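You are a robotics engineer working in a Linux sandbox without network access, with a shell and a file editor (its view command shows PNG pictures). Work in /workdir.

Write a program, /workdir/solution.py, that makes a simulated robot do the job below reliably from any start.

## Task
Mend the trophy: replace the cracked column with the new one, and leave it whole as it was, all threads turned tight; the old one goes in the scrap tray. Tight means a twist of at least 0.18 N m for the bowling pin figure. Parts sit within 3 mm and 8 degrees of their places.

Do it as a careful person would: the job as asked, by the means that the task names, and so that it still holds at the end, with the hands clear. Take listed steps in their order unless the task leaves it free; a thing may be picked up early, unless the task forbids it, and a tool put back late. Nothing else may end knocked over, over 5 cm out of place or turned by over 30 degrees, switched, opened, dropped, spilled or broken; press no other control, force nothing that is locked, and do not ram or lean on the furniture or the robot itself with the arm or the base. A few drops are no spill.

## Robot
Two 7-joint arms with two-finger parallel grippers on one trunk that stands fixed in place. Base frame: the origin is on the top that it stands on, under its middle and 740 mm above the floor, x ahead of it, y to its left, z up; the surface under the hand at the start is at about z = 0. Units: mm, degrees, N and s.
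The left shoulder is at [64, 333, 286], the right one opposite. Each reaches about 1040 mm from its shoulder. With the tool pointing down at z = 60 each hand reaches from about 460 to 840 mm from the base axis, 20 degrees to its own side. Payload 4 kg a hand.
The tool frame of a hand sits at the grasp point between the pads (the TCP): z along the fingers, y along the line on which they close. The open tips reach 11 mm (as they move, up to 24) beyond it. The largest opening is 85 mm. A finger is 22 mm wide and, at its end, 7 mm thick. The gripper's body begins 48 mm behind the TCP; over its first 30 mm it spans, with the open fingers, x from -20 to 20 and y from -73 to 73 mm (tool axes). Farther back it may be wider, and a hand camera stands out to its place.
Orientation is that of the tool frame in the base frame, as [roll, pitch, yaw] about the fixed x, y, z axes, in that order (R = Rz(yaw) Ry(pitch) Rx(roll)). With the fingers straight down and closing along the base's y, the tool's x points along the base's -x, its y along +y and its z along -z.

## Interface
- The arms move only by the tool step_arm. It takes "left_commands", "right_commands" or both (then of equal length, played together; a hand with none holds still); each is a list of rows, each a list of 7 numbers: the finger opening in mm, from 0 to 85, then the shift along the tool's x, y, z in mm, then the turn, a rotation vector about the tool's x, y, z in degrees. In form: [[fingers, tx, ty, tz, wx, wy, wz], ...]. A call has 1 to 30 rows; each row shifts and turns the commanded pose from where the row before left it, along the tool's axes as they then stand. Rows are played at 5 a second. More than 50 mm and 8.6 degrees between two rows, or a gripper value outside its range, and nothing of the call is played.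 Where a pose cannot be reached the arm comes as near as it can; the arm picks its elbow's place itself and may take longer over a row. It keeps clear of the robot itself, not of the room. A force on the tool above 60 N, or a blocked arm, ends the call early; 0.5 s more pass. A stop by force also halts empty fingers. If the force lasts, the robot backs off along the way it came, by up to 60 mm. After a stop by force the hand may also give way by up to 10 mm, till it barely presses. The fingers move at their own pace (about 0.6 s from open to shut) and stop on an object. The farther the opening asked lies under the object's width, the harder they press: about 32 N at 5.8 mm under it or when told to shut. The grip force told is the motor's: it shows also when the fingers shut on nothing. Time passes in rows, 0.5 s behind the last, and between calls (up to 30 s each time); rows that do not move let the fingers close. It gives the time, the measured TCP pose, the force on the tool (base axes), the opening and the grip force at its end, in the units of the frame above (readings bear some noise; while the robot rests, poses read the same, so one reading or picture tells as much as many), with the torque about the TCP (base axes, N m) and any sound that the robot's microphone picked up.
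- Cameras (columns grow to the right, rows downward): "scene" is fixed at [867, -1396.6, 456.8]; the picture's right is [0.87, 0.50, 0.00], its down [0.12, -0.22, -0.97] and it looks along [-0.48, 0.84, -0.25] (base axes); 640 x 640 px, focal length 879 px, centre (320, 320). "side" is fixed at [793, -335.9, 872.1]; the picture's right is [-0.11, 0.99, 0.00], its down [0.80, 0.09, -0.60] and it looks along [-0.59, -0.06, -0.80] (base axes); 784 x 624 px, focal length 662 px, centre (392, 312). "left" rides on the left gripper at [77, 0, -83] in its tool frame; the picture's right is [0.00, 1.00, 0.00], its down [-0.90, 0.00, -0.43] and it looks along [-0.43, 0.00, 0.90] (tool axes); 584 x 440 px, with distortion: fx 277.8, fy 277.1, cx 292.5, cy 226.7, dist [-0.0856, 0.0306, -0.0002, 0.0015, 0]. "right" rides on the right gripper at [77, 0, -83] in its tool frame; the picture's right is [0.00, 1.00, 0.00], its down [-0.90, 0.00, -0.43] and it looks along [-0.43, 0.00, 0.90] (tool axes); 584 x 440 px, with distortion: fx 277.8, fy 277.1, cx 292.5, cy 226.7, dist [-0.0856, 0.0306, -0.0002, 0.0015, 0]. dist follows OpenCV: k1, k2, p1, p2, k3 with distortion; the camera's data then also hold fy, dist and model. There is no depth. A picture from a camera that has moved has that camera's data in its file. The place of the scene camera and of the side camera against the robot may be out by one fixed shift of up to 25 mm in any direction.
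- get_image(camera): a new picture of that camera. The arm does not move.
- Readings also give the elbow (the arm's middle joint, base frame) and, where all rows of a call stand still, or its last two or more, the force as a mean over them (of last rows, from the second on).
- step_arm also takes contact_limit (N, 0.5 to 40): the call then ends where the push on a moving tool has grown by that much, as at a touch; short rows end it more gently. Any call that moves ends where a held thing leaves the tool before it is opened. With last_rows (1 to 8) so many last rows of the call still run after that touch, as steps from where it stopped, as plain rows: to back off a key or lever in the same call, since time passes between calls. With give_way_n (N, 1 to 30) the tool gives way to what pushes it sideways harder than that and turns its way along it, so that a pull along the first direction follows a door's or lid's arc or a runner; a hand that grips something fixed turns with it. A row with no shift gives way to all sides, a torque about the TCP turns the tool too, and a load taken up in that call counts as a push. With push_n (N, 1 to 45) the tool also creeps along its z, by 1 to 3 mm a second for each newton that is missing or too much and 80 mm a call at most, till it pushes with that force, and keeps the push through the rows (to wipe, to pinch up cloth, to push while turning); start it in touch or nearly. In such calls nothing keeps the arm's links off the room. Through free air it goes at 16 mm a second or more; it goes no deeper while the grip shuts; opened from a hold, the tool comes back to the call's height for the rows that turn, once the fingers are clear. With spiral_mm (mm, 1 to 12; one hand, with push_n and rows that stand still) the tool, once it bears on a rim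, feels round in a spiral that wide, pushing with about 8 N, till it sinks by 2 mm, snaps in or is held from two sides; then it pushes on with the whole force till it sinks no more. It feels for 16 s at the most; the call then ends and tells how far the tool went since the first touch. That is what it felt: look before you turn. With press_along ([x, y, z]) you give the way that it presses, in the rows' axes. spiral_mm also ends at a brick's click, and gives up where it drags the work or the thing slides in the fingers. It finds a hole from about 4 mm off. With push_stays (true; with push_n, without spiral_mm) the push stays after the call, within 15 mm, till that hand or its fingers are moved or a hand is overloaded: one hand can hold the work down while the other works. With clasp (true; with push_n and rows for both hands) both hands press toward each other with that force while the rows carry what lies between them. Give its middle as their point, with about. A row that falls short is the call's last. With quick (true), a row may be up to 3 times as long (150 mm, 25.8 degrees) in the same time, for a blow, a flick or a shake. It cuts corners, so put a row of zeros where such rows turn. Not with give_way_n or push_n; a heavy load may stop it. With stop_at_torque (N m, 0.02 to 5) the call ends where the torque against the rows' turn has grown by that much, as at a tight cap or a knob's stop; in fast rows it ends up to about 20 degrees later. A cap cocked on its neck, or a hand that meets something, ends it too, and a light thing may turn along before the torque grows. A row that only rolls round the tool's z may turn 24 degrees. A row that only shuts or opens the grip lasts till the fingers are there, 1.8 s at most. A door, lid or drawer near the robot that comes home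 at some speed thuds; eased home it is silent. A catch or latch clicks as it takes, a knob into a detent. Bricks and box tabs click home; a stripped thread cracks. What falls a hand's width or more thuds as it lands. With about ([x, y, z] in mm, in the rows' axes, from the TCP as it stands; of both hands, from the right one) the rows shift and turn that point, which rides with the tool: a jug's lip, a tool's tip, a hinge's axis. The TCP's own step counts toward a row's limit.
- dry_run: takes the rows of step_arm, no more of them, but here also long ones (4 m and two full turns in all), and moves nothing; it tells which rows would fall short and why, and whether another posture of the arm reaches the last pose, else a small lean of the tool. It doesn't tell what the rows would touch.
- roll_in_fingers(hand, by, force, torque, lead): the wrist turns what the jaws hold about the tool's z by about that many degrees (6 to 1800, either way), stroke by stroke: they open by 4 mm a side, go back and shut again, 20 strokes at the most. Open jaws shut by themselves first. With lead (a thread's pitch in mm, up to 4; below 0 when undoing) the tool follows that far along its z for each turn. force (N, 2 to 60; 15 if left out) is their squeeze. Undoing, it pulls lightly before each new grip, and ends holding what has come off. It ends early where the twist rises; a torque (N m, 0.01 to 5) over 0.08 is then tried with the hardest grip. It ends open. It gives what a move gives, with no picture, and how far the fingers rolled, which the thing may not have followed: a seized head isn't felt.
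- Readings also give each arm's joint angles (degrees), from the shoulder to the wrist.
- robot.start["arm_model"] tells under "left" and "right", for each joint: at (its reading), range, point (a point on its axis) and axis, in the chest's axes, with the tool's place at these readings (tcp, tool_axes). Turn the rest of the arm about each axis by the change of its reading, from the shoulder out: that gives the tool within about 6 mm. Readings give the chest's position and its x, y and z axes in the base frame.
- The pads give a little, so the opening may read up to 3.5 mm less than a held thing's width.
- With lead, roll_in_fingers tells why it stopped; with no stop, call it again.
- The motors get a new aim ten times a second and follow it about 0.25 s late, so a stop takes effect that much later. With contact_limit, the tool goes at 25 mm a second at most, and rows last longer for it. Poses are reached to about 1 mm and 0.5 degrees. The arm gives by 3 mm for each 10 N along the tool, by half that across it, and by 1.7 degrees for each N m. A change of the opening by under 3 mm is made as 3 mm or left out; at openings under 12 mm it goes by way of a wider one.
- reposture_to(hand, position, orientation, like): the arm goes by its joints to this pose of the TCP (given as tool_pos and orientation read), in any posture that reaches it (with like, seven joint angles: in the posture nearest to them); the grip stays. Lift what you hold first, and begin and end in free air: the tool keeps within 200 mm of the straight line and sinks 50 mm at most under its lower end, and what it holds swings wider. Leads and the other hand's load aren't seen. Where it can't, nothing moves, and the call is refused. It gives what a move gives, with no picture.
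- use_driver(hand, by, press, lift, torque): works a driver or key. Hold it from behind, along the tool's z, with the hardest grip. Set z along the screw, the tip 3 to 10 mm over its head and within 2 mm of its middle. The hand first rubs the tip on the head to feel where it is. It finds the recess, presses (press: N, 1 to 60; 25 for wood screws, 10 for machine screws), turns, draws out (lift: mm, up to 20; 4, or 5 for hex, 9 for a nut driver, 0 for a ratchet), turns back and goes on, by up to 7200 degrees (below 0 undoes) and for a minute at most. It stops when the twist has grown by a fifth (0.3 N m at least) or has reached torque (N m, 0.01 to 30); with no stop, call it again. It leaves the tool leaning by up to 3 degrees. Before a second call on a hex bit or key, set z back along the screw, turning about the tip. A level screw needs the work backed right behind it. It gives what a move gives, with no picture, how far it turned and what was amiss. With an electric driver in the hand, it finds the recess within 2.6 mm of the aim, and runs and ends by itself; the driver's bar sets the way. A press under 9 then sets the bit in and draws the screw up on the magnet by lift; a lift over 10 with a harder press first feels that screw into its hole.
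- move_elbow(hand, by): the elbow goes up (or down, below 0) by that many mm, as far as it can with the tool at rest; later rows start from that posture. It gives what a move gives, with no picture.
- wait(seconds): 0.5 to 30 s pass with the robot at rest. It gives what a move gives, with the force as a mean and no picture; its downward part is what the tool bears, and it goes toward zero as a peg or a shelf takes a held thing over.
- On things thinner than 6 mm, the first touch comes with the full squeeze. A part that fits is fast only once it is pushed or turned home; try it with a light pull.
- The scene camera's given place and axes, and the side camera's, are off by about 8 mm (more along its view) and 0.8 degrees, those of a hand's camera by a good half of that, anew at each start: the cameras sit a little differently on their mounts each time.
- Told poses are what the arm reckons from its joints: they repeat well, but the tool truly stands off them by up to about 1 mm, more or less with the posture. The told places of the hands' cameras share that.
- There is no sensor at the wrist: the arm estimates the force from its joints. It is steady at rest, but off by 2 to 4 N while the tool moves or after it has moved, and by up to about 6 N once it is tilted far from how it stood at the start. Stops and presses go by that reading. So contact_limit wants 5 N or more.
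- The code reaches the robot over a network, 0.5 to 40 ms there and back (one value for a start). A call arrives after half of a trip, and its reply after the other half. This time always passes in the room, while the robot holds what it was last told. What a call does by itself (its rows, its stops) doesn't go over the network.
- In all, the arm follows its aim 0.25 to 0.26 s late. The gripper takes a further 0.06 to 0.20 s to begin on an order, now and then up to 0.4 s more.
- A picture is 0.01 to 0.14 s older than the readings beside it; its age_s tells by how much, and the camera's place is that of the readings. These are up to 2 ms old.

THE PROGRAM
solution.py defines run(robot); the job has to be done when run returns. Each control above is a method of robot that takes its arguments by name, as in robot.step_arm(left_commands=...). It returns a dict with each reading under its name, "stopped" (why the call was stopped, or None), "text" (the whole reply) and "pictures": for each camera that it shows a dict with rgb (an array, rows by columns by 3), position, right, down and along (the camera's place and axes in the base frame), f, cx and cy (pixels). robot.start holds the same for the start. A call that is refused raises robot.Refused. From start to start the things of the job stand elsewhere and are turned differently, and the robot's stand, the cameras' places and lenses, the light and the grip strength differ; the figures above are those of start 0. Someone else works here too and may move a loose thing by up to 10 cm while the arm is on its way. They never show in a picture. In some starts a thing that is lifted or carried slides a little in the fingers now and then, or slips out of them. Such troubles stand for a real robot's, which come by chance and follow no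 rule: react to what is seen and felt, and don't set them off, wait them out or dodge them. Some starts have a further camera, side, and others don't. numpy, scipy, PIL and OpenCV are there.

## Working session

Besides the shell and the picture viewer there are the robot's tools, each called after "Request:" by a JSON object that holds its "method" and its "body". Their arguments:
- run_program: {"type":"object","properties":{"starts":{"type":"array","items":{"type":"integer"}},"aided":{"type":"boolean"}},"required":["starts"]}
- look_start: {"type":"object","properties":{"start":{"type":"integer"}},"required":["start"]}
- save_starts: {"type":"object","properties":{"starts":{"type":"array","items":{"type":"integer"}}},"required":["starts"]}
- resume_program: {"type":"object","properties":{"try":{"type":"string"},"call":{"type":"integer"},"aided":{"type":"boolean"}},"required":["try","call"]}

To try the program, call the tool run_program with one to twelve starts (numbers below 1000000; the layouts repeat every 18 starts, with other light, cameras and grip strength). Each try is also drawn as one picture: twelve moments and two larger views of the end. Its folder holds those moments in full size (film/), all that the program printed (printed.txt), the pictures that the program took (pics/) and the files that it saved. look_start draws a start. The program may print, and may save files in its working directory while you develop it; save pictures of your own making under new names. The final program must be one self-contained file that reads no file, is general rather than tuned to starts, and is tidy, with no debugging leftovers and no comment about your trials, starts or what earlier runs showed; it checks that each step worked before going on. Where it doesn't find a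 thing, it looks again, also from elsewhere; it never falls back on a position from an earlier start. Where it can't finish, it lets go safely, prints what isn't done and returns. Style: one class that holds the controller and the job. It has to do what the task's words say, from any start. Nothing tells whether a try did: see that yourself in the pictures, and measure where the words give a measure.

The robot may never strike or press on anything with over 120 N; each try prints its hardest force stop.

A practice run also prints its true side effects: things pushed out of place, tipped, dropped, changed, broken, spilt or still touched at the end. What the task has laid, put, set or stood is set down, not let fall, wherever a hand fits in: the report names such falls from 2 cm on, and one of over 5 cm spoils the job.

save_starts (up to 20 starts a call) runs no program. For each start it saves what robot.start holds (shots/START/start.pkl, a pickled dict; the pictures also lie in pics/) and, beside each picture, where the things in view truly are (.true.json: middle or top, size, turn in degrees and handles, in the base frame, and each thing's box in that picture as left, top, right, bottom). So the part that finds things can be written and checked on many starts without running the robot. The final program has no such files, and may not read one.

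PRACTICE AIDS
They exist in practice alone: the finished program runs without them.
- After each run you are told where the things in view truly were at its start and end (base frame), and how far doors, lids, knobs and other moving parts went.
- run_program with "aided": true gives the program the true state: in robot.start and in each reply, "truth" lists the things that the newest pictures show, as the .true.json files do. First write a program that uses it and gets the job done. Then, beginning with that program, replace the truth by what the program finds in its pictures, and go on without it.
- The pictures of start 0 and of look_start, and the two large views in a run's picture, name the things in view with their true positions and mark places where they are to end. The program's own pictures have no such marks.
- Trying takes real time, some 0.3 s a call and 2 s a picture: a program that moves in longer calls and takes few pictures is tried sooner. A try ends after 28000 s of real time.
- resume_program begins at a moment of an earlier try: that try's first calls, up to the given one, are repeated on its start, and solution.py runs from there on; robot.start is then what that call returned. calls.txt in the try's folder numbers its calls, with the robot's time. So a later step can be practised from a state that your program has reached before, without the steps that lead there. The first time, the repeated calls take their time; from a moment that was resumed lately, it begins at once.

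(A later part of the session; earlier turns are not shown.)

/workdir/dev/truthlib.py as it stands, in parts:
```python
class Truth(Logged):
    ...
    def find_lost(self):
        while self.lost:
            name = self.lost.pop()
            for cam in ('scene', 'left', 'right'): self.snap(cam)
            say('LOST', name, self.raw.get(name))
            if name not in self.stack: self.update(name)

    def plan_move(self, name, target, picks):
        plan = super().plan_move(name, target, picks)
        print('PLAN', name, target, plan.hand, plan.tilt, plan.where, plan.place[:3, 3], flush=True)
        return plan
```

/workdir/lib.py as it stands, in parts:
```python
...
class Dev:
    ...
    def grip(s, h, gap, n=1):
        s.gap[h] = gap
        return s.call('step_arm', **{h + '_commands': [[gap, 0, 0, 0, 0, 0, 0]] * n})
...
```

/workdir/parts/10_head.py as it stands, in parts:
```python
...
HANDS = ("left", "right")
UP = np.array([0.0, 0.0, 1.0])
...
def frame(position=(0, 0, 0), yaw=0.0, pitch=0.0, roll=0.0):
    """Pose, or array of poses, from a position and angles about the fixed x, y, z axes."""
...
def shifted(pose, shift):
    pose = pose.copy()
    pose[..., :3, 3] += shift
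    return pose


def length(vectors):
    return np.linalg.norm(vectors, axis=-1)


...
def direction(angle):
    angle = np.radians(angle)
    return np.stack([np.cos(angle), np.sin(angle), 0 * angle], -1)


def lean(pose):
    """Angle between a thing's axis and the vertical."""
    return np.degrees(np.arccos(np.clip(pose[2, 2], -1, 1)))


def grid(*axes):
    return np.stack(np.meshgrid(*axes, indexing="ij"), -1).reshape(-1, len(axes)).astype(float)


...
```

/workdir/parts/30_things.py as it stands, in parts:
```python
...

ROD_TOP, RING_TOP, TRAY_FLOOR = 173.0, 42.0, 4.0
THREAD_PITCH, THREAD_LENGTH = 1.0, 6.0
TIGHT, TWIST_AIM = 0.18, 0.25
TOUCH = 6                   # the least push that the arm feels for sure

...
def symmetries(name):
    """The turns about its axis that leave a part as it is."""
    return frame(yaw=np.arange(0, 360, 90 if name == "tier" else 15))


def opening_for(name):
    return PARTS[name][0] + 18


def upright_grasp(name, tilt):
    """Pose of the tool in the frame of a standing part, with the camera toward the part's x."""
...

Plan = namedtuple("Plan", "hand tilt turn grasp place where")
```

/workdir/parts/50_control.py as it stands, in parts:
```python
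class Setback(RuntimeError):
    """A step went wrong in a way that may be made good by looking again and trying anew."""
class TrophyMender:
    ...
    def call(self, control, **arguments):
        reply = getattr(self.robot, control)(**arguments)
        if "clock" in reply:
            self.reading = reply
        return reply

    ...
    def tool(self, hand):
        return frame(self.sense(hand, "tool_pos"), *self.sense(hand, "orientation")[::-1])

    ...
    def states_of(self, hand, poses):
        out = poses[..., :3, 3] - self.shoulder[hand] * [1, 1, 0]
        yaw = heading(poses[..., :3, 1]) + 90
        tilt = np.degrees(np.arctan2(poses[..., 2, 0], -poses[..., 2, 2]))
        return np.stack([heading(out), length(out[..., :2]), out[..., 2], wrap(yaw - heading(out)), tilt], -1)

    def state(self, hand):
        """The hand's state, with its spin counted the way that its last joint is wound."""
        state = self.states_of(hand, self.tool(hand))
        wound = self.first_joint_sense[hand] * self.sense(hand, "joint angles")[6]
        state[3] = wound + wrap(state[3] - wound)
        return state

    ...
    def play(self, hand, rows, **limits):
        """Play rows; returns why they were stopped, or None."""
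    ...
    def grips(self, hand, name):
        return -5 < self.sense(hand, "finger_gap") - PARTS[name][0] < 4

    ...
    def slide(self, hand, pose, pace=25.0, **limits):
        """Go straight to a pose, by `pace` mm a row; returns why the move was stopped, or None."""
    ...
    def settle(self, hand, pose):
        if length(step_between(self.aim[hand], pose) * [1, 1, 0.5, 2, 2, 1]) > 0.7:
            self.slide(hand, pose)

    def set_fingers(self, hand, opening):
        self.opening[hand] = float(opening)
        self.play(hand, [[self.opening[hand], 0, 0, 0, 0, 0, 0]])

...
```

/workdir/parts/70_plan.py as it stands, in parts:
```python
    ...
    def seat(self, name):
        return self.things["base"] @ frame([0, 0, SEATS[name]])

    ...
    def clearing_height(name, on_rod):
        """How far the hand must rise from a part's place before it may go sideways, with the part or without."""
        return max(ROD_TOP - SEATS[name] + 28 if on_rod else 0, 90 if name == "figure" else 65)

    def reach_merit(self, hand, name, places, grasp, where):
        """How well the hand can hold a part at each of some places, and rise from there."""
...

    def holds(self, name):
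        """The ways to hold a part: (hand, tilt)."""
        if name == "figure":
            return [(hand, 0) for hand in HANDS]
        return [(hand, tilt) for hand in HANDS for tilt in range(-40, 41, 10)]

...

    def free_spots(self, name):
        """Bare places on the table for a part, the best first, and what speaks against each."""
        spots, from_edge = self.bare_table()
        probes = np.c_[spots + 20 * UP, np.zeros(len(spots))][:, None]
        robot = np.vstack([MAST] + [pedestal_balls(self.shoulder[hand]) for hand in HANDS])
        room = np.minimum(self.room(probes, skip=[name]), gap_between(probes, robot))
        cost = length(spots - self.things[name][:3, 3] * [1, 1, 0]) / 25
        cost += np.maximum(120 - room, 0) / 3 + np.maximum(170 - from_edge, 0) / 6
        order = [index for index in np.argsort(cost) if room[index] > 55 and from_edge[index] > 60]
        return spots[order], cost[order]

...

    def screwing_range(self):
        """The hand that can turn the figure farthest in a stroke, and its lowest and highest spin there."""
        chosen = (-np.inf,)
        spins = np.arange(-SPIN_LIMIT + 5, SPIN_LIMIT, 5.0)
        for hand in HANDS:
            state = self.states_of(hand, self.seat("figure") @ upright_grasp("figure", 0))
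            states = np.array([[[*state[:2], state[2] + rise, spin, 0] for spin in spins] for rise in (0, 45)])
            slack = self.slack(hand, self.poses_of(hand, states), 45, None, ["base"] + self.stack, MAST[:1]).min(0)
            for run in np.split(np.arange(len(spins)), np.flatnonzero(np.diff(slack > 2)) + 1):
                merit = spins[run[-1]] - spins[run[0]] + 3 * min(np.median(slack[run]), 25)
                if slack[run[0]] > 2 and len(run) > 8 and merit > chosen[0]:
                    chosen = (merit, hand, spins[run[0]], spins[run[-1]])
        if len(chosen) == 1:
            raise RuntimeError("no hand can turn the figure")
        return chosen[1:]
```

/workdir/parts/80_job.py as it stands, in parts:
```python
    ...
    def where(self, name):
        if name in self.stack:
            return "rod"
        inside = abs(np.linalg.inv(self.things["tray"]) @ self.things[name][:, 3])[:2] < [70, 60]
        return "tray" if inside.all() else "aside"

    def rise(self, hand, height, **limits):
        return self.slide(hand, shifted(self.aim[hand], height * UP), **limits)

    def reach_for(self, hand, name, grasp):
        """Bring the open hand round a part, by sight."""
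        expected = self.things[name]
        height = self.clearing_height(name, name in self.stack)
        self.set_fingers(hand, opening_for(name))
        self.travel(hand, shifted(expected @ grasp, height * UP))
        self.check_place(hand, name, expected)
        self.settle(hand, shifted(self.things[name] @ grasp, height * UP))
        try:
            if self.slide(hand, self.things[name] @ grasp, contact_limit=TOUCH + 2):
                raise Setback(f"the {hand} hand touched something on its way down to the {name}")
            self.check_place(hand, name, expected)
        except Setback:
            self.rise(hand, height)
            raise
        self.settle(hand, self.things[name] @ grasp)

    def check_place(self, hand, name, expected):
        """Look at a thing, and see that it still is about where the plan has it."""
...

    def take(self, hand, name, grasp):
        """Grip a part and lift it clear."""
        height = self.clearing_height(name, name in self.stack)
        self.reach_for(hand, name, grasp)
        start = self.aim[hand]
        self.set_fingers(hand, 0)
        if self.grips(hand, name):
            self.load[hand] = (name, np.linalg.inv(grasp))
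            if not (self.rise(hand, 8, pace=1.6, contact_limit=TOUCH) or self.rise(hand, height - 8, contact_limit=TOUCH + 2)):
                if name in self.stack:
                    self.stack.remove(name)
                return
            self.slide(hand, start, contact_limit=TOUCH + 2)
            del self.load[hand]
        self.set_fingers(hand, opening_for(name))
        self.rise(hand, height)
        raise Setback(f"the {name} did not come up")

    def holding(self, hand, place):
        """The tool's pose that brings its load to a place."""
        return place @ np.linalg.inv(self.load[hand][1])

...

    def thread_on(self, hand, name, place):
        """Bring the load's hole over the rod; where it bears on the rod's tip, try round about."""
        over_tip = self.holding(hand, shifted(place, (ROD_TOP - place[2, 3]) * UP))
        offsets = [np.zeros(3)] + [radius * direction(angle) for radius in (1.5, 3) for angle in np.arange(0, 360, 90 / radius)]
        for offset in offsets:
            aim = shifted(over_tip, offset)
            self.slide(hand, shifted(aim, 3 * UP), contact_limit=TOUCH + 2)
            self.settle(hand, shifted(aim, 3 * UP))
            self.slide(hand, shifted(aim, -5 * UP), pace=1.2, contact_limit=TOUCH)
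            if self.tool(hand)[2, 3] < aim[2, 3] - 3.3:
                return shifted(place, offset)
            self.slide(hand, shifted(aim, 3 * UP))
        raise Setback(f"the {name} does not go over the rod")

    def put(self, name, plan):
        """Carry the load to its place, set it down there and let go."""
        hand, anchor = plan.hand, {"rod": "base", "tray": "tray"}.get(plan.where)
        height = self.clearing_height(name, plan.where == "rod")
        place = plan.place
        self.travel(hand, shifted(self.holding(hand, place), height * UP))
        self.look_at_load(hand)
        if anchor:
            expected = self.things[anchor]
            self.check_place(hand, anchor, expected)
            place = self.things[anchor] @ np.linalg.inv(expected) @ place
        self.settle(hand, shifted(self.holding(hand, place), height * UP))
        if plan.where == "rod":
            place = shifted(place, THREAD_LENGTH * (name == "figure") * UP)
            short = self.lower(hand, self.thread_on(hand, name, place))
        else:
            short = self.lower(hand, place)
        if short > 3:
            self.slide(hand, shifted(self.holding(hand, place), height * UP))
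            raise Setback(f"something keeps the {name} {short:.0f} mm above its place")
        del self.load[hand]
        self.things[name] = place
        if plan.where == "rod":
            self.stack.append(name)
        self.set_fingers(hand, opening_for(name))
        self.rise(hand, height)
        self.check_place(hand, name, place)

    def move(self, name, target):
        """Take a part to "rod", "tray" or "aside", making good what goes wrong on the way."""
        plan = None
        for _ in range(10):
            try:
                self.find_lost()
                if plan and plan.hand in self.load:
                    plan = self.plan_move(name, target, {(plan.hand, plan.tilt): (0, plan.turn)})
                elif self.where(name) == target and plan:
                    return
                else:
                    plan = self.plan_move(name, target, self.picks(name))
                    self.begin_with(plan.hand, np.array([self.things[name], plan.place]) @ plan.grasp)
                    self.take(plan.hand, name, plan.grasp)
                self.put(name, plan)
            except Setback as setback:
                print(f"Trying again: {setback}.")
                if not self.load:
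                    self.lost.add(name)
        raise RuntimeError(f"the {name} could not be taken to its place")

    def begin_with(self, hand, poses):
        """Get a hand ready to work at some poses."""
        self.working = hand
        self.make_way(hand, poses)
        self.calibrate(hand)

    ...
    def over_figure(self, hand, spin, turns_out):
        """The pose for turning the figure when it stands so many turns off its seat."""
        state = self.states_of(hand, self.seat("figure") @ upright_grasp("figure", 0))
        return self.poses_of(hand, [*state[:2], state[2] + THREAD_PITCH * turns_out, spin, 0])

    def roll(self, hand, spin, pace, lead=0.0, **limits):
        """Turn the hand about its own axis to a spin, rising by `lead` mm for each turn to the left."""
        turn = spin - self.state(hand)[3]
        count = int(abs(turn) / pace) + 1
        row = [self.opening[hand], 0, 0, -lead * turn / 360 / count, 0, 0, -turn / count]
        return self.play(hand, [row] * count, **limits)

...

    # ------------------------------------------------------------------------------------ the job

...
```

```bash
cd /workdir && grep -v '^  #' runs/013_start15/log.txt | cut -c1-700; grep -n 'twist' runs/011_start15/log.txt | head -40; grep -n -B2 -A3 'wait' runs/013_start15/log.txt | cut -c1-200 | head -40
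```

```text
2/3/-83:-0.15 5/6/-83:-0.12 9/9/-83:-0.24 12/12/-83:-0.13 15/15/-83:-0.12 18/18/-83:0.01 21/21/-83:-0.03 24/24/-83:-0.02 27/28/-83:-0.05 30/30/-83:0.09 33/34/-83:-0.04 36/37/-83:-0.10 39/40/-83:-0.09 42/43/-83:-0.04
43.0
38/39/-83:-0.21 34/35/-83:-0.01 30/31/-83:-0.15 26/27/-83:0.00 22/23/-83:0.02 18/18/-83:0.00 14/15/-83:0.10 10/11/-83:0.11 6/7/-83:0.17 2/3/-83:0.36 -2/-1/-83:0.20 -6/-5/-83:0.08 -10/-9/-83:0.05 -14/-12/-83:0.40 -18/-12/-83:0.25 -22/-12/-83:0.34
-12.0
open 0.23 -0.13 -12.0
regrip -12.0
-19/-9/-83:-0.35 -15/-4/-83:-0.38 -10/0/-83:-0.29 -7/3/-83:-0.29 -2/8/-83:-0.11 2/10/-83:-0.13 6/14/-83:0.03 10/18/-83:-0.20 14/22/-83:0.01 18/26/-83:-0.03 21/30/-83:-0.14 26/34/-83:-0.09 30/38/-83:-0.03
38.0
26/34/-83:0.06 22/31/-83:0.15 18/27/-83:0.00 14/23/-83:0.11 10/18/-83:-0.11 6/15/-83:0.09 2/11/-83:0.09 -2/5/-83:0.06 -6/1/-83:0.13 -10/1/-86:-0.04 -14/0/-90:-0.13 -18/1/-94:-0.12 -22/0/-97:-0.19 -26/0/-102:0.17 -30/0/-105:0.07 -34/0/-109:-0.07
0.0
open -0.07 0.06 0.0
regrip 0.0
-30/3/-109:-0.27 -27/7/-109:-0.14 -22/11/-109:-0.12 -18/15/-109:-0.20 -14/19/-109:-0.10 -10/23/-109:0.02 -6/30/-109:-0.02 -2/33/-109:-0.14 2/38/-109:-0.22 6/42/-109:-0.09 10/46/-109:-0.33 14/50/-109:0.15 18/53/-109:-0.05
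53.0
0.2 0.0 -110.0 {'stopped': 'the twist at the wrist rose to the torque asked for', 'clock': 119.6, 'fingers rolled': 42.0, 'strokes': 2} [ 10.4 233.2 211.9   5.1   0.1]
9/4/-110:-0.28 13/8/-110:-0.18 17/12/-110:-0.18 21/16/-110:-0.24 25/20/-110:-0.06 29/24/-110:-0.03 33/28/-110:0.00 37/32/-110:-0.10 41/36/-110:0.10 45/40/-110:-0.22 49/44/-110:-0.02 53/48/-110:0.07
48.0
0.3 -10.0 -110.0 {'stopped': 'the twist at the wrist rose to the torque asked for', 'clock': 142.8, 'fingers rolled': 41.0, 'strokes': 2} [ 10.4 234.1 211.7  38.1   0.2]
42/-8/-110:-0.33 46/-4/-110:-0.21 50/0/-110:-0.14 54/5/-110:-0.32 58/9/-110:-0.08 62/13/-110:-0.12 66/17/-110:-0.01 70/21/-110:-0.10 74/25/-110:-0.02 78/29/-110:0.06 82/33/-110:-0.29 86/37/-110:-0.29
37.0
364:twist -0.020000000000000004 3.7033586692374114
402:twist -0.020000000000000004 0.4858187488817554
412:twist -0.09 0.01099301230481875
421:twist -0.09999999999999999 -0.023646153947579754
430:twist -0.16 -0.08163490078793212
439:twist -0.22999999999999998 -0.0855155838698173
448:twist -0.16999999999999998 -0.08930603170562054
456:twist -0.19 -0.09231247514259887
463:twist -0.15999999999999998 -0.14554736742284663
471:twist -0.19 -0.15198089983724383
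478:twist -0.15 -0.15487067335199434
486:twist -0.21999999999999997 -0.16931066275256162
493:twist -0.21000000000000002 -0.1726395410420178
500:twist -0.2 -0.18224107669611667
509:twist -0.16999999999999998 -0.1851677561334032
518:twist -0.11000000000000001 -0.1943545585514694
527:twist -0.29000000000000004 -0.1973087641733298
535:twist -0.09 -0.20841445060975558
542:twist -0.18000000000000002 -0.21210088275872827
551:twist -0.19000000000000003 -0.2145254230223402
560:twist -0.24 -0.23750083148868156
569:twist -0.11 -0.24123028860544748
578:twist -0.22000000000000003 -0.24496138368013634
587:twist -0.12 -0.2869687463145015
596:twist -0.36 -0.28977793851606454
605:twist -0.19 -0.2957749005795925
613:twist -0.25 -0.2997084329939897
620:twist -0.21000000000000002 -0.3020426509531847
629:twist -0.19 -0.30878448638015177
638:twist -0.21 -0.3121189309913131
646:twist -0.06 -0.3230510035708383
653:twist -0.27999999999999997 -0.3262052983725857
660:twist -0.2 -0.33867418706217406
667:twist -0.24000000000000002 -0.3526126329781299
674:twist -0.12000000000000002 -0.3580206908637342
683:twist -0.18 -0.3629847692767201
692:twist -0.24 -0.3743018185933433
701:twist -0.16999999999999998 -0.40391532238608274
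710:twist -0.17 -0.4081019674799429
719:twist -0.23 -0.41951310276989157
```

```bash
cd /workdir && sed -n 1,110p runs/011_start15/log.txt | cut -c1-210
```

```text
  #2 step_a l n8  t2/2 [259.9 138.8 469.9] st [-120.2    0. ] F [-0.1  0.9 -0.5] Mz -0.02 gap 85.1 0.2 elb 3 
  #4 step_a r n15  t6/4 [ 259.7 -138.8  469.6] st [-120.2    0.3] F [1.3 0.9 0.8] Mz -0.33 gap 85.1 0.1 elb 10 
  #5 get_im l n0  v001
  #7 step_a l n17  t10/8 [260.6 139.1 469.9] st [ 0.3 -0.3] F [ 0.7  0.2 -0.4] Mz -0.01 gap 85.1 0.0 elb 1 
  #8 get_im l n0  v002
  #10 step_a l n16  t14/12 [260.4 138.6 469.7] st [119.8   0.2] F [ 0.6 -0.1 -1.1] Mz 0.01 gap 85.1 0.0 elb 4 
  #11 get_im l n0  v003
  #12 get_im r n0  v004
  #14 step_a r n17  t18/16 [ 260.1 -139.1  469.2] st [0.4 0.3] F [1.4 0.8 0. ] Mz -0.17 gap 85.1 0.0 elb 12 
  #15 get_im r n0  v005
  #17 step_a r n16  t21/20 [ 259.4 -138.4  469.8] st [120.1  -0.1] F [ 0.4  1.2 -0.4] Mz -0.05 gap 85.1 0.0 elb 18 
  #18 get_im r n0  v006
{'base': (array([ 287., -286.,    0.]), -83), 'new column': (array([ 346., -554.,    0.]), -150), 'tier': (array([ 287., -286.,  117.]), -83), 'riser': (array([ 287., -286.,  133.]), -83), 'figure': (array([ 28
  #20 step_a r n7  t24/23 [ 286.9 -286.4  339.4] st [109.8   0.3] F [0.  1.9 0.7] Mz 0.07 gap 85.1 0.0 elb 73 
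  #21 get_im r n0  v007
  #23 step_a r n15  t27/27 [ 286.9 -286.6  339.6] st [-0.   0.3] F [1.7 0.5 0.1] Mz 0.2 gap 85.1 0.1 elb 35 
  #24 get_im r n0  v008
  #26 step_a r n15  t31/30 [ 286.8 -286.3  339.5] st [-110.    -0.1] F [ 0.8  1.1 -0.4] Mz -0.02 gap 85.1 0.1 elb 7 
  #27 get_im r n0  v009
  #28 step_a r n1  t32/32 [ 286.8 -286.3  339.5] st [-110.    -0.1] F [ 0.8  1.2 -0.4] Mz -0.02 gap 45.1 0.0 elb 7 
  #30 step_a r n3  t33/33 [ 286.8 -285.9  301.9] st [-125.    0.] F [ 0.7  0.7 -0.3] Mz 0.12 gap 45.1 0.0 elb 4 
  #31 get_im r n0  v010
   stack figure [287.0, -286.0, 207.0] 0 -83.0 base [287.0, -286.0, 86.0] -83.0
  #32 step_a r n4 contact_limit=8 t37/36 [ 287.2 -286.1  212.4] st [-124.8    0. ] F [ 0.6 -0.1 -0.9] Mz -0.06 gap 45.1 0.0 elb 5 
  #33 get_im r n0  v011
   stack figure [287.0, -286.0, 207.0] 0 -83.0 base [287.0, -286.0, 86.0] -83.0
  #34 step_a r n1  t38/38 [ 287.3 -286.1  212.3] st [-124.8    0. ] F [ 0.6  0.  -0.9] Mz -0.06 gap 41.3 0.0 elb 5 
  #35 step_a r n1  t39/38 [ 287.3 -286.1  212.3] st [-124.8    0. ] F [ 0.7 -0.1 -0.9] Mz -0.06 gap 41.3 0.0 elb 5 
  #36 get_im r n0  v012
  #37 step_a r n1  t40/41 [ 287.4 -286.1  212.3] st [-124.8    0. ] F [ 0.8 -0.1 -0.4] Mz -0.12 gap 25.9 30.8 elb 5 
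  #38 step_a r n7  t42/48 [ 287.4 -286.1  212.4] st [-100.2    0. ] F [1.1 0.3 1.3] Mz 0.2 gap 25.9 31.3 elb 5 
  #39 step_a r n19  t46/69 [ 287.3 -285.8  212.8] st [125.2   0. ] F [0.5 1.4 3.6] Mz -0.1 gap 25.9 30.9 elb 14 
  #40 step_a r n1  t47/71 [ 287.3 -286.   211.9] st [124.8  -0. ] F [0.2 1.2 0.9] Mz -0.07 gap 41.3 0.0 elb 14 
  #41 step_a r n21  t52/75 [ 287.4 -286.8  212.1] st [-124.8   -0. ] F [1.  0.2 0.1] Mz -0.09 gap 41.3 0.1 elb 4 
  #42 get_im r n0  v013
  #43 step_a r n1  t53/76 [ 287.7 -285.7  213.4] st [-125.     0.2] F [0.7 0.7 0.3] Mz -0.07 gap 41.3 0.0 elb 2 
  #44 step_a r n1  t53/77 [ 286.6 -285.6  212.1] st [-125.1   -0.3] F [0.6 0.5 0.2] Mz -0.14 gap 41.3 0.1 elb 2 
  #45 step_a r n1  t54/80 [ 287.5 -286.   212.3] st [-124.9   -0.3] F [ 2.7 -1.  -1. ] Mz -0.15 gap 25.9 30.7 elb 2 
  #46 step_a r n21  t59/101 [ 287.3 -286.   212.9] st [125.2   0. ] F [ 3.3 -0.6  3.6] Mz 0.06 gap 25.9 30.9 elb 70 
  #47 step_a r n1  t61/105 [ 287.3 -286.   212.9] st [125.5   0. ] F [0.9 0.8 0.6] Mz 0.0 gap 41.3 0.1 elb 70 
  #48 step_a r n21  t66/109 [ 286.6 -285.6  211.9] st [-125.6   -0.1] F [ 0.5  0.6 -0.6] Mz 0.12 gap 41.3 0.0 elb 5 
  #49 get_im r n0  v014
  #50 step_a r n1  t66/110 [ 287.2 -286.3  213.7] st [-124.7    0.1] F [ 0.7  0.8 -0.9] Mz -0.17 gap 41.3 0.0 elb 4 
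  #51 step_a r n1  t67/111 [ 286.7 -286.   213.4] st [-125.3   -0.1] F [ 1.   0.7 -0.7] Mz -0.06 gap 41.3 0.0 elb 6 
  #52 step_a r n1  t68/114 [ 287.2 -286.1  213.5] st [-125.2   -0.1] F [ 2.2  0.1 -0.9] Mz -0.07 gap 25.6 31.0 elb 6 
  #53 step_a r n21  t73/135 [ 287.  -285.7  213.8] st [125.1  -0.1] F [ 1.6 -0.1  4.6] Mz -0.04 gap 25.6 31.6 elb 64 
  #54 step_a r n1  t74/137 [ 286.5 -285.6  213.4] st [125.1  -0.1] F [1.4 0.9 0.5] Mz -0.22 gap 41.3 0.1 elb 64 
  #55 step_a r n21  t78/141 [ 286.9 -285.4  213.2] st [-125.4   -0.1] F [0.5 0.7 0.4] Mz -0.11 gap 41.3 0.1 elb 9 
  #56 get_im r n0  v015
  #57 step_a r n1  t79/143 [ 286.8 -286.8  214.2] st [-124.5    0. ] F [1.1 0.7 0.7] Mz -0.04 gap 41.3 0.0 elb 8 
  #58 step_a r n1  t80/143 [ 286.7 -285.5  214.1] st [-125.3    0. ] F [1.3 0.2 0.6] Mz 0.1 gap 41.3 0.0 elb 8 
  #59 step_a r n1  t81/147 [ 287.6 -285.4  214.4] st [-125.3    0. ] F [ 3.3 -0.1  0.1] Mz -0.06 gap 25.9 30.3 elb 8 
  #60 step_a r n21  t86/164 [ 287.8 -286.1  214.8] st [125.5   0. ] F [2.6 0.  2.9] Mz -0.12 gap 25.9 30.8 elb 66 
  #61 step_a r n1  t87/166 [ 286.5 -286.1  213.8] st [125.4   0. ] F [ 0.7  0.9 -0.4] Mz -0.13 gap 41.3 0.0 elb 66 
  #62 step_a r n21  t92/170 [ 286.8 -285.7  214. ] st [-125.5    0. ] F [-0.4  1.3  0.1] Mz -0.19 gap 41.3 0.1 elb 4 
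  #63 get_im r n0  v016
  #64 step_a r n1  t92/172 [ 286.8 -285.6  215.3] st [-125.1    0. ] F [ 0.1  1.1 -0.2] Mz 0.01 gap 41.3 0.2 elb 4 
  #65 step_a r n1  t94/175 [ 287.2 -285.8  215.4] st [-125.    -0.1] F [2.5 0.1 0. ] Mz -0.11 gap 25.9 31.0 elb 4 
  #66 step_a r n21  t98/193 [ 287.6 -285.8  216. ] st [125.4   0.2] F [0.  0.7 3. ] Mz -0.23 gap 25.9 30.6 elb 62 
  #67 step_a r n1  t99/195 [ 287.5 -286.   214.8] st [125.    0.2] F [0.9 1.1 0.5] Mz 0.03 gap 41.3 0.1 elb 60 
  #68 step_a r n21  t104/199 [ 287.3 -286.   214.9] st [-124.8   -0.2] F [ 0.7  0.3 -0.3] Mz -0.14 gap 41.3 0.0 elb 4 
  #69 get_im r n0  v017
  #70 step_a r n1  t105/200 [ 287.3 -286.   214.9] st [-124.8   -0.2] F [ 0.8  0.2 -0.2] Mz -0.14 gap 41.3 0.1 elb 4 
  #71 step_a r n1  t106/201 [ 286.6 -286.   216.2] st [-125.3    0.2] F [0.9 0.3 1.1] Mz -0.06 gap 41.3 0.1 elb 4 
  #72 step_a r n1  t106/204 [ 287.  -286.2  216.2] st [-125.2    0.2] F [ 2.8 -0.7  0.9] Mz -0.1 gap 25.9 30.8 elb 4 
  #73 step_a r n21  t111/225 [ 287.  -285.6  217.1] st [125.1   0.2] F [2.  3.2 4.2] Mz -0.08 gap 25.9 31.3 elb 74 
  #74 step_a r n1  t112/228 [ 286.9 -285.6  217. ] st [125.2   0.2] F [1.4 0.8 0.7] Mz -0.1 gap 41.3 0.0 elb 74 
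  #75 step_a r n21  t117/232 [ 286.4 -286.2  216.1] st [-125.4    0.3] F [0.5 1.5 0. ] Mz -0.14 gap 41.3 0.1 elb 9 
  #76 get_im r n0  v018
  #77 step_a r n1  t118/233 [ 287.3 -286.2  216. ] st [-125.2    0.3] F [ 0.8  1.3 -0.2] Mz -0.04 gap 41.3 0.0 elb 8 
  #78 step_a r n1  t119/234 [ 287.3 -285.6  216.1] st [-124.8   -0.4] F [1.4 1.8 0.1] Mz 0.01 gap 41.3 0.1 elb 9 
  #79 step_a r n1  t120/237 [ 287.4 -285.6  216.2] st [-124.8   -0.4] F [1.9 1.1 0.5] Mz 0.05 gap 25.9 30.5 elb 10 
  #80 step_a r n21  t125/254 [ 287.5 -285.3  216.9] st [125.2  -0.2] F [3.7 0.4 1.7] Mz 0.01 gap 25.9 31.2 elb 59 
  #81 step_a r n1  t126/257 [ 286.8 -285.1  216.6] st [125.2   0.1] F [ 0.2  0.2 -0.1] Mz -0.06 gap 41.3 0.2 elb 61 
  #82 step_a r n21  t130/260 [ 286.9 -286.3  216.3] st [-125.    -0.4] F [ 0.4 -0.3 -0.2] Mz -0.06 gap 41.3 0.1 elb 8 
  #83 get_im r n0  v019
  #84 step_a r n1  t131/262 [ 288.2 -284.5  217.1] st [-125.3    0.1] F [ 1.4 -0.9  0.4] Mz -0.15 gap 41.3 0.2 elb 9 
  #85 step_a r n1  t132/262 [ 287.2 -284.6  217.3] st [-124.8   -0.2] F [ 1.3 -0.7  0.8] Mz -0.19 gap 41.3 0.0 elb 7 
  #86 step_a r n1  t133/265 [ 288.  -284.7  217.4] st [-124.8   -0.2] F [ 3.5 -1.6  1.2] Mz -0.11 gap 25.9 31.3 elb 7 
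  #87 step_a r n21  t138/280 [ 287.9 -284.9  218. ] st [125.4   0.2] F [0.2 1.5 3.4] Mz -0.1 gap 25.9 30.7 elb 72 
  #88 step_a r n1  t139/284 [ 287.9 -285.   217.9] st [125.6   0.2] F [ 0.7  1.3 -0.3] Mz -0.13 gap 41.3 0.1 elb 72 
  #89 step_a r n21  t144/288 [ 288.1 -284.8  216.8] st [-126.    -0.2] F [ 0.  -0.1  0.3] Mz -0.14 gap 41.3 0.0 elb 3 
  #90 get_im r n0  v020
  #91 step_a r n1  t145/289 [ 287.1 -284.6  217.6] st [-124.9    0.2] F [-0.4 -0.1 -0.9] Mz -0.04 gap 41.3 0.1 elb 3 
  #92 step_a r n1  t145/290 [ 288.1 -285.7  217.6] st [-124.6    0.2] F [ 0.   1.2 -1.6] Mz -0.15 gap 41.3 0.0 elb 3 
  #93 step_a r n1  t146/293 [ 287.7 -285.5  217.5] st [-124.6    0.1] F [-2.1  1.5  0.7] Mz -0.13 gap 25.9 30.8 elb 4 
  #94 step_a r n21  t151/313 [ 287.8 -285.5  218.1] st [125.3  -0.1] F [0.2 1.8 3.9] Mz 0.05 gap 25.9 30.5 elb 74 
  #95 step_a r n1  t152/316 [ 289.  -285.7  217.4] st [124.9  -0.1] F [ 0.7  0.7 -0.2] Mz -0.14 gap 41.3 0.2 elb 71 
  #96 step_a r n21  t157/320 [ 288.3 -285.2  217.9] st [-125.2    0.1] F [ 0.4  0.3 -0.3] Mz 0.09 gap 41.3 0.0 elb 12 
  #97 get_im r n0  v021
  #98 step_a r n1  t158/321 [ 288.5 -285.4  218. ] st [-124.9   -0.3] F [ 0.1  0.9 -0.8] Mz 0.01 gap 41.3 0.0 elb 11 
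  #99 step_a r n1  t158/322 [ 287.8 -284.5  218.2] st [-125.2    0.3] F [-0.1  0.  -1.2] Mz -0.02 gap 41.3 0.1 elb 10 
  #100 step_a r n1  t160/325 [ 287.9 -284.6  218.2] st [-125.2    0.3] F [ 0.6  0.5 -0.9] Mz -0.03 gap 25.9 30.2 elb 10 
  #101 step_a r n21  t164/343 [ 288.  -284.9  218.3] st [125.4   0.1] F [1.7 1.  0.5] Mz -0.07 gap 25.9 30.8 elb 64 
  #102 step_a r n1  t165/345 [ 288.  -284.9  218.3] st [125.4   0.1] F [1.6 1.1 0.4] Mz -0.07 gap 45.1 0.1 elb 64 
  #103 step_a r n4  t167/346 [ 288.4 -285.1  307.9] st [125.4   0.1] F [ 1.3  0.7 -0.9] Mz -0.13 gap 45.1 0.1 elb 119 
PLAN figure aside right 0 aside [ 643.2 -360.4    0. ]
  #104 step_a r n1  t167/347 [ 288.3 -285.   307.6] st [125.5   0.1] F [ 1.2  0.5 -0.9] Mz -0.11 gap 45.1 0.2 elb 119 
  #106 step_a r n18  t172/350 [ 288.4 -284.8  307.7] st [-3.4  0. ] F [0.9 1.  0. ] Mz -0.13 gap 45.1 0.2 elb 48 
  #107 get_im r n0  v022
   stack figure [288.0, -285.0, 213.0] 0 -99.0 base [288.0, -285.0, 86.0] -82.0
  #108 step_a r n4 contact_limit=8 t176/355 [ 287.5 -285.2  218.2] st [-3.1  0. ] F [2.2 1.  1. ] Mz -0.02 gap 45.1 0.1 elb 22 
  #109 get_im r n0  v023
   stack figure [288.0, -285.0, 213.0] 0 -99.0 base [288.0, -285.0, 86.0] -82.0
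  #110 step_a r n1  t177/358 [ 287.4 -285.2  218.3] st [-3.1  0. ] F [2.2 0.8 1.3] Mz -0.02 gap 25.9 31.1 elb 22 
  #111 step_a r n6 contact_limit=6 t178/363 [ 287.3 -285.2  225.8] st [-3.1  0. ] F [0.3 0.2 0.4] Mz -0.04 gap 25.9 30.7 elb 25 
  #112 step_a r n4 contact_limit=8 t182/367 [ 287.7 -284.5  308.1] st [-3.3  0. ] F [ 0.7  0.2 -0.4] Mz -0.16 gap 25.9 30.5 elb 50 
  #114 step_a r n21  t187/373 [ 642.7 -360.2  140.4] st [3.1 0. ] F [ 0.6 -0.3 -0.2] Mz -0.01 gap 25.9 30.7 elb 87 
  #115 get_im r n0  v024
   in hand figure True off [ 0.3  0.2 -0.4] tilt 0
```

```bash
cd /workdir && python3 - <<'EOF'
import re
p='parts/30_things.py'; s=open(p).read()
s=s.replace("""ROD_TOP, RING_TOP, TRAY_FLOOR = 173.0, 42.0, 4.0
THREAD_PITCH, THREAD_LENGTH = 1.0, 6.0
TIGHT, TWIST_AIM = 0.18, 0.25
""","""ROD_TOP, ROD_SHOULDER, RING_TOP, TRAY_FLOOR = 173.0, 155.7, 42.0, 4.0
THREAD_PITCH, THREAD_TURNS = 1.0, 6.0
TIGHT = 0.18
""")
open(p,'w').write(s)
p='parts/80_job.py'; s=open(p).read()
a=s.index("    def thread_on("); b=s.index("    def put(")
s=s[:a]+'''    def thread_on(self, hand, name, place):
        """Bring the load's hole down over the rod's tip and shoulder; where it bears on one, try round about."""
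        for level, radii in ((ROD_TOP, (1.6, 3.2)), (ROD_SHOULDER, (1.2, 2.2))):
            if level < place[2, 3]:
                break
            offsets = [radius * direction(angle) for radius in radii for angle in np.arange(0, 360, 80 / radius)]
            for offset in [0 * UP] + offsets:
                aim = self.holding(hand, shifted(place, offset + (level - place[2, 3]) * UP))
                self.slide(hand, shifted(aim, 3 * UP), contact_limit=TOUCH + 2)
                self.slide(hand, shifted(aim, -5 * UP), pace=1.2, contact_limit=TOUCH)
                if self.tool(hand)[2, 3] < aim[2, 3] - 3.3:
                    place = shifted(place, offset)
                    break
                self.slide(hand, shifted(aim, 3 * UP))
            else:
                self.rise(hand, ROD_TOP - level + 25)
                raise Setback(f"the {name} does not go over the rod")
        return place

'''+s[b:]
s=s.replace("""THREAD_LENGTH * (name == "figure") * UP""","""THREAD_TURNS * THREAD_PITCH * (name == "figure") * UP""")
a=s.index("    def take("); b=s.index("    def holding(")
s=s[:a]+'''    def lift(self, hand, name, grasp):
        """Lift the gripped part clear; where it holds fast, go back and return False."""
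        start, height = self.aim[hand], self.clearing_height(name, name in self.stack)
        self.load[hand] = (name, np.linalg.inv(grasp))
        if self.rise(hand, 8, pace=1.6, contact_limit=TOUCH) or self.rise(hand, height - 8, contact_limit=TOUCH + 2):
            self.slide(hand, start, contact_limit=TOUCH + 2)
            del self.load[hand]
            return False
        if name in self.stack:
            self.stack.remove(name)
        return True

    def take(self, hand, name, grasp):
        self.reach_for(hand, name, grasp)
        self.set_fingers(hand, 0)
        if not (self.grips(hand, name) and self.lift(hand, name, grasp)):
            self.let_go(hand, name)
            raise Setback(f"the {name} did not come up")

    def let_go(self, hand, name):
        self.set_fingers(hand, opening_for(name))
        self.rise(hand, self.clearing_height(name, name in self.stack))

'''+s[b:]
s=s.replace("""        self.set_fingers(hand, opening_for(name))
        self.rise(hand, height)
        self.check_place(hand, name, place)
""","""        self.let_go(hand, name)
        self.check_place(hand, name, place)
""")
a=s.index("    def move("); b=s.index("    def begin_with(")
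s=s[:a]+'''    def move(self, name, target):
        """Take a part to "rod", "tray" or "aside", making good what goes wrong on the way."""
        for _ in range(12):
            try:
                self.find_lost()
                if self.load:
                    (hand, (_, pose)), = self.load.items()
                    plan = self.plan_move(name, target, [Hold(hand, np.linalg.inv(pose), 0)])
                    self.begin_with(hand, (plan.place @ plan.grasp)[None])
                elif self.where(name) == target and lean(self.things[name]) < 10:
                    return
                else:
                    plan = self.plan_move(name, target, self.picks(name))
                    self.begin_with(plan.hand, np.array([self.things[name], plan.place]) @ plan.grasp)
                    self.take(plan.hand, name, plan.grasp)
                self.put(name, plan)
            except Setback as setback:
                print(f"Trying again: {setback}.")
                if not self.load:
                    self.lost.add(name)
        raise RuntimeError(f"the {name} could not be taken to its place")

'''+s[b:]
a=s.index("    def roll("); b=s.index("    # ------------------------------------------------------------------------------------ the job")
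s=s[:a]+'''    def roll(self, hand, turn, pace, lead=0.0, press=0.0):
        """Turn the hand left about its own axis, rising by `lead` mm a turn, after sinking by `press` mm."""
        count = int(abs(turn) / pace) + 1
        rows = [[self.opening[hand], 0, 0, -lead * turn / 360 / count, 0, 0, -turn / count]] * count
        if self.play(hand, [[self.opening[hand], 0, 0, press, 0, 0, 0]] * bool(press) + rows):
            raise Setback(f"the {hand} hand was stopped in its turn")

    def regrip(self, hand, spin, turns_out):
        """Wind the open hand back, centre it on the figure by sight and grip."""
        self.roll(hand, spin - self.state(hand)[3], 12)
        self.check_place(hand, "base", self.things["base"])
        self.settle(hand, self.over_figure(hand, spin, turns_out))
        self.set_fingers(hand, 0)
        if not self.grips(hand, "figure"):
            raise Setback("the figure is not between the fingers")

    def release_twist(self, hand):
        """Open the fingers; returns the tightening twist that they held."""
        def twist():
            return np.mean([self.call("wait", seconds=0.5)[f"{hand}_moment"][2] for _ in range(3)])

        held = twist()
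        self.set_fingers(hand, opening_for("figure"))
        return held - twist()

    def begin_screwing(self, hand, spin, turns_out):
        pose = self.over_figure(hand, spin, turns_out)
        self.begin_with(hand, pose[None])
        self.reach_for(hand, "figure", np.linalg.inv(self.things["figure"]) @ pose)

    def unscrew(self):
        """Turn the figure off its thread and lift it."""
        hand, low, high = self.screwing_range()
        self.begin_screwing(hand, low, 0)
        self.regrip(hand, low, 0)
        self.roll(hand, SHORT_STROKE, 4, press=PRESS)
        turns = SHORT_STROKE / 360
        while turns < 3 * THREAD_TURNS:
            self.set_fingers(hand, opening_for("figure"))
            self.regrip(hand, low, min(turns, THREAD_TURNS))
            self.roll(hand, high - low, 12, THREAD_PITCH)
            turns += (high - low) / 360
            if turns > THREAD_TURNS + 0.2:
                if self.lift(hand, "figure", upright_grasp("figure", 0)):
                    return
        raise RuntimeError("the figure does not come off its thread")

    def screw(self):
        """Turn the figure down its thread, then on in short strokes until the pads twice slip on it, tight."""
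        hand, low, high = self.screwing_range()
        turns, tight_strokes = THREAD_TURNS, 0
        self.begin_screwing(hand, high, turns)
        while tight_strokes < 2:
            if turns < -2:
                raise RuntimeError("the figure does not get tight")
            stroke = np.clip(360 * turns - SHORT_STROKE, SHORT_STROKE, high - low)
            self.regrip(hand, high if stroke > SHORT_STROKE else (high + low) / 2, max(turns, 0))
            turns -= stroke / 360
            if stroke > SHORT_STROKE:
                self.roll(hand, -stroke, 12, THREAD_PITCH)
                self.set_fingers(hand, opening_for("figure"))
            else:
                self.roll(hand, -stroke, 4, press=PRESS)
                twist = self.release_twist(hand)
                print("twist", twist, turns)
                tight_strokes = tight_strokes + 1 if twist > TIGHT else 0
        self.things["figure"] = self.seat("figure")
        self.let_go(hand, "figure")

'''+s[b:]
open(p,'w').write(s)
p='parts/30_things.py'; s=open(p).read()
s=s.replace("TOUCH = 6 ","SHORT_STROKE = 24.0         # for breaking the figure loose and for tightening it\nPRESS = 1.5                 # the hand sinks by this in such a stroke, to keep the base from turning along\nTOUCH = 6 ")
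s=s.replace('Plan = namedtuple("Plan", "hand tilt turn grasp place where")','Hold = namedtuple("Hold", "hand grasp merit")\nPlan = namedtuple("Plan", "hand grasp place where")')
open(p,'w').write(s)

p='parts/70_plan.py'; s=open(p).read()
a=s.index("    def holds("); b=s.index("    def free_spots(")
s=s[:a]+'''    def holds(self, name, places, where):
        """For each hand and tilt, the best way to hold a part at one of some places."""
        tilts = [0] if name == "figure" and lean(places[0]) < 10 else range(-40, 41, 10)
        holds = []
        for hand in HANDS:
            for tilt in tilts:
                merits = self.reach_merit(hand, name, places, upright_grasp(name, tilt), where)
                if merits.max() > -np.inf:
                    grasp = np.linalg.inv(places[0]) @ places[merits.argmax()] @ upright_grasp(name, tilt)
                    holds.append(Hold(hand, grasp, merits.max() - abs(tilt) / 4 + 3 * (hand == self.working)))
        if not holds:
            raise RuntimeError(f"no hand can hold the {name} ({where})")
        return sorted(holds, key=lambda hold: -hold.merit)

    def picks(self, name):
        return self.holds(name, self.things[name] @ symmetries(name), self.where(name))

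    def end_places(self, name, target):
        """The places that will do for a part on the rod or in the tray, and what speaks against each."""
        if target == "rod":
            places = self.seat(name) @ symmetries(name)
            return places, 8.0 * (np.arange(len(places)) > 0)
        spots = frame(grid([0, -25, 25], [0, -15, 15], [TRAY_FLOOR]))
        places = (self.things["tray"] @ spots[:, None] @ symmetries(name)).reshape(-1, 4, 4)
        return places, length(places[:, :2, 3] - self.things["tray"][:2, 3]) / 5

'''+s[b:]
a=s.index("    def plan_move("); b=s.index("    def screwing_range(")
s=s[:a]+'''    def plan_move(self, name, target, picks):
        """Choose the hold and the end place for taking a part to "rod", "tray" or "aside".

        Where no hold reaches both ends, the plan ends at a spot from which another can go on.
        """
        options, onward_holds = [], []

        def consider(hold, places, where, costs):
            merits = hold.merit - costs + self.reach_merit(hold.hand, name, places, hold.grasp, where)
            if merits.max() > -np.inf:
                options.append((merits.max(), Plan(hold.hand, hold.grasp, places[merits.argmax()], where)))

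        if target != "aside":
            places, costs = self.end_places(name, target)
            for hold in picks:
                consider(hold, places, target, costs)
            onward_holds = [] if options else self.holds(name, places, target)[:3]
        spots, spot_costs = self.free_spots(name)
        for first in range(0, len(spots), 80):
            if options:
                break
            places = frame(spots[first:first + 80, None], np.arange(0, 360, 30)).reshape(-1, 4, 4)
            onward = [hold.merit + self.reach_merit(hold.hand, name, places, hold.grasp, "aside") for hold in onward_holds]
            onward = np.reshape(onward, (len(onward), -1, 12)).max((0, 2)) if onward else 0
            for hold in picks[:3]:
                consider(hold, places, "aside", np.repeat(spot_costs[first:first + 80] - onward, 12))
        if not options:
            raise RuntimeError(f"there is no place to set the {name} down")
        return max(options, key=lambda option: option[0])[1]

'''+s[b:]
open(p,'w').write(s)
p='dev/truthlib.py'; s=open(p).read()
s=s.replace("plan.hand, plan.tilt, plan.where","plan.hand, round(float(self.states_of(plan.hand, plan.place @ plan.grasp)[4])), plan.where")
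open(p,'w').write(s)
EOF
cat t_plan.py
```

```text
import sys, pickle, json, glob, time, numpy as np
np.set_printoptions(precision=1, suppress=True, linewidth=160)
src=''.join(open(f'parts/{n}.py').read() for n in ('10_head','20_body','30_things','50_control','70_plan'))
exec(src)
NAMES={'trophy base':'base','column':'new column','marble tier':'tier','trophy riser':'riser','bowling pin figure':'figure','cracked column':'cracked column','trophy leaflet':'leaflet','scrap tray':'tray'}
def layout(s):
    th={}
    for k in range(s%18,200,18):
        for f in glob.glob(f'shots/{k}/pics/*.true.json'):
            for t in json.load(open(f))['things']:
                if 'centre' in t and t['name'] in NAMES: th[NAMES[t['name']]]=frame([*t['centre'][:2],t['foot_top_z'][0]],t['yaw'])
    return th
def table(s):
    s%=18
    if s in (4,6,12): return frame([-50,-180 if s==6 else -280,0],90)
    if s in (7,8,9,13,16,17): return frame([290 if s<10 else 260,170,0],-90)
    return frame([325,-325,0],-45)
class R: pass
if __name__=='__main__':
  for s in map(int,sys.argv[1:]):
    r=R(); r.start=pickle.load(open(f'shots/{s}/start.pkl','rb')); m=TrophyMender(r); m.things=layout(s); m.working=None
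    m.things.setdefault('leaflet',frame([-190,-200,0],90)); m.things.setdefault('tray',frame([120,90 if s%18 in (4,12) else -150,0],90))
    T=table(s); m.wall=(-T[:3,1],-T[:3,1]@T[:3,3]-380); cells=apply(T,grid(np.arange(-660,661,25),np.arange(-315,316,25),[0]))[:,:2]; m.bare_table=lambda:cells
    t=time.time(); print('== layout',s,m.screwing_range(), end=' ')
    try:
      for name,target in [('figure','aside'),('riser','aside'),('tier','aside'),('cracked column','tray'),('new column','rod'),('tier','rod'),('riser','rod'),('figure','rod')]:
        for k in range(3):
            h,G,P,where=m.plan_move(name,target); a=m.states_of(h,m.things[name]@G); b=m.states_of(h,P@G); m.working=h
            print(f'| {name[:3]}>{where[:3]} {h[0]} t{a[4]:.0f} s{a[3]:.0f}>{b[3]:.0f}', f'@{P[0,3]:.0f},{P[1,3]:.0f}' if where=='aside' else '', end='')
            if name in m.stack: m.stack.remove(name)
            m.things[name]=P
            if where=='rod': m.stack.append(name)
            if where==target: break
    except RuntimeError as e: print('FAIL',e,end='')
    print(' time',round(time.time()-t))
```

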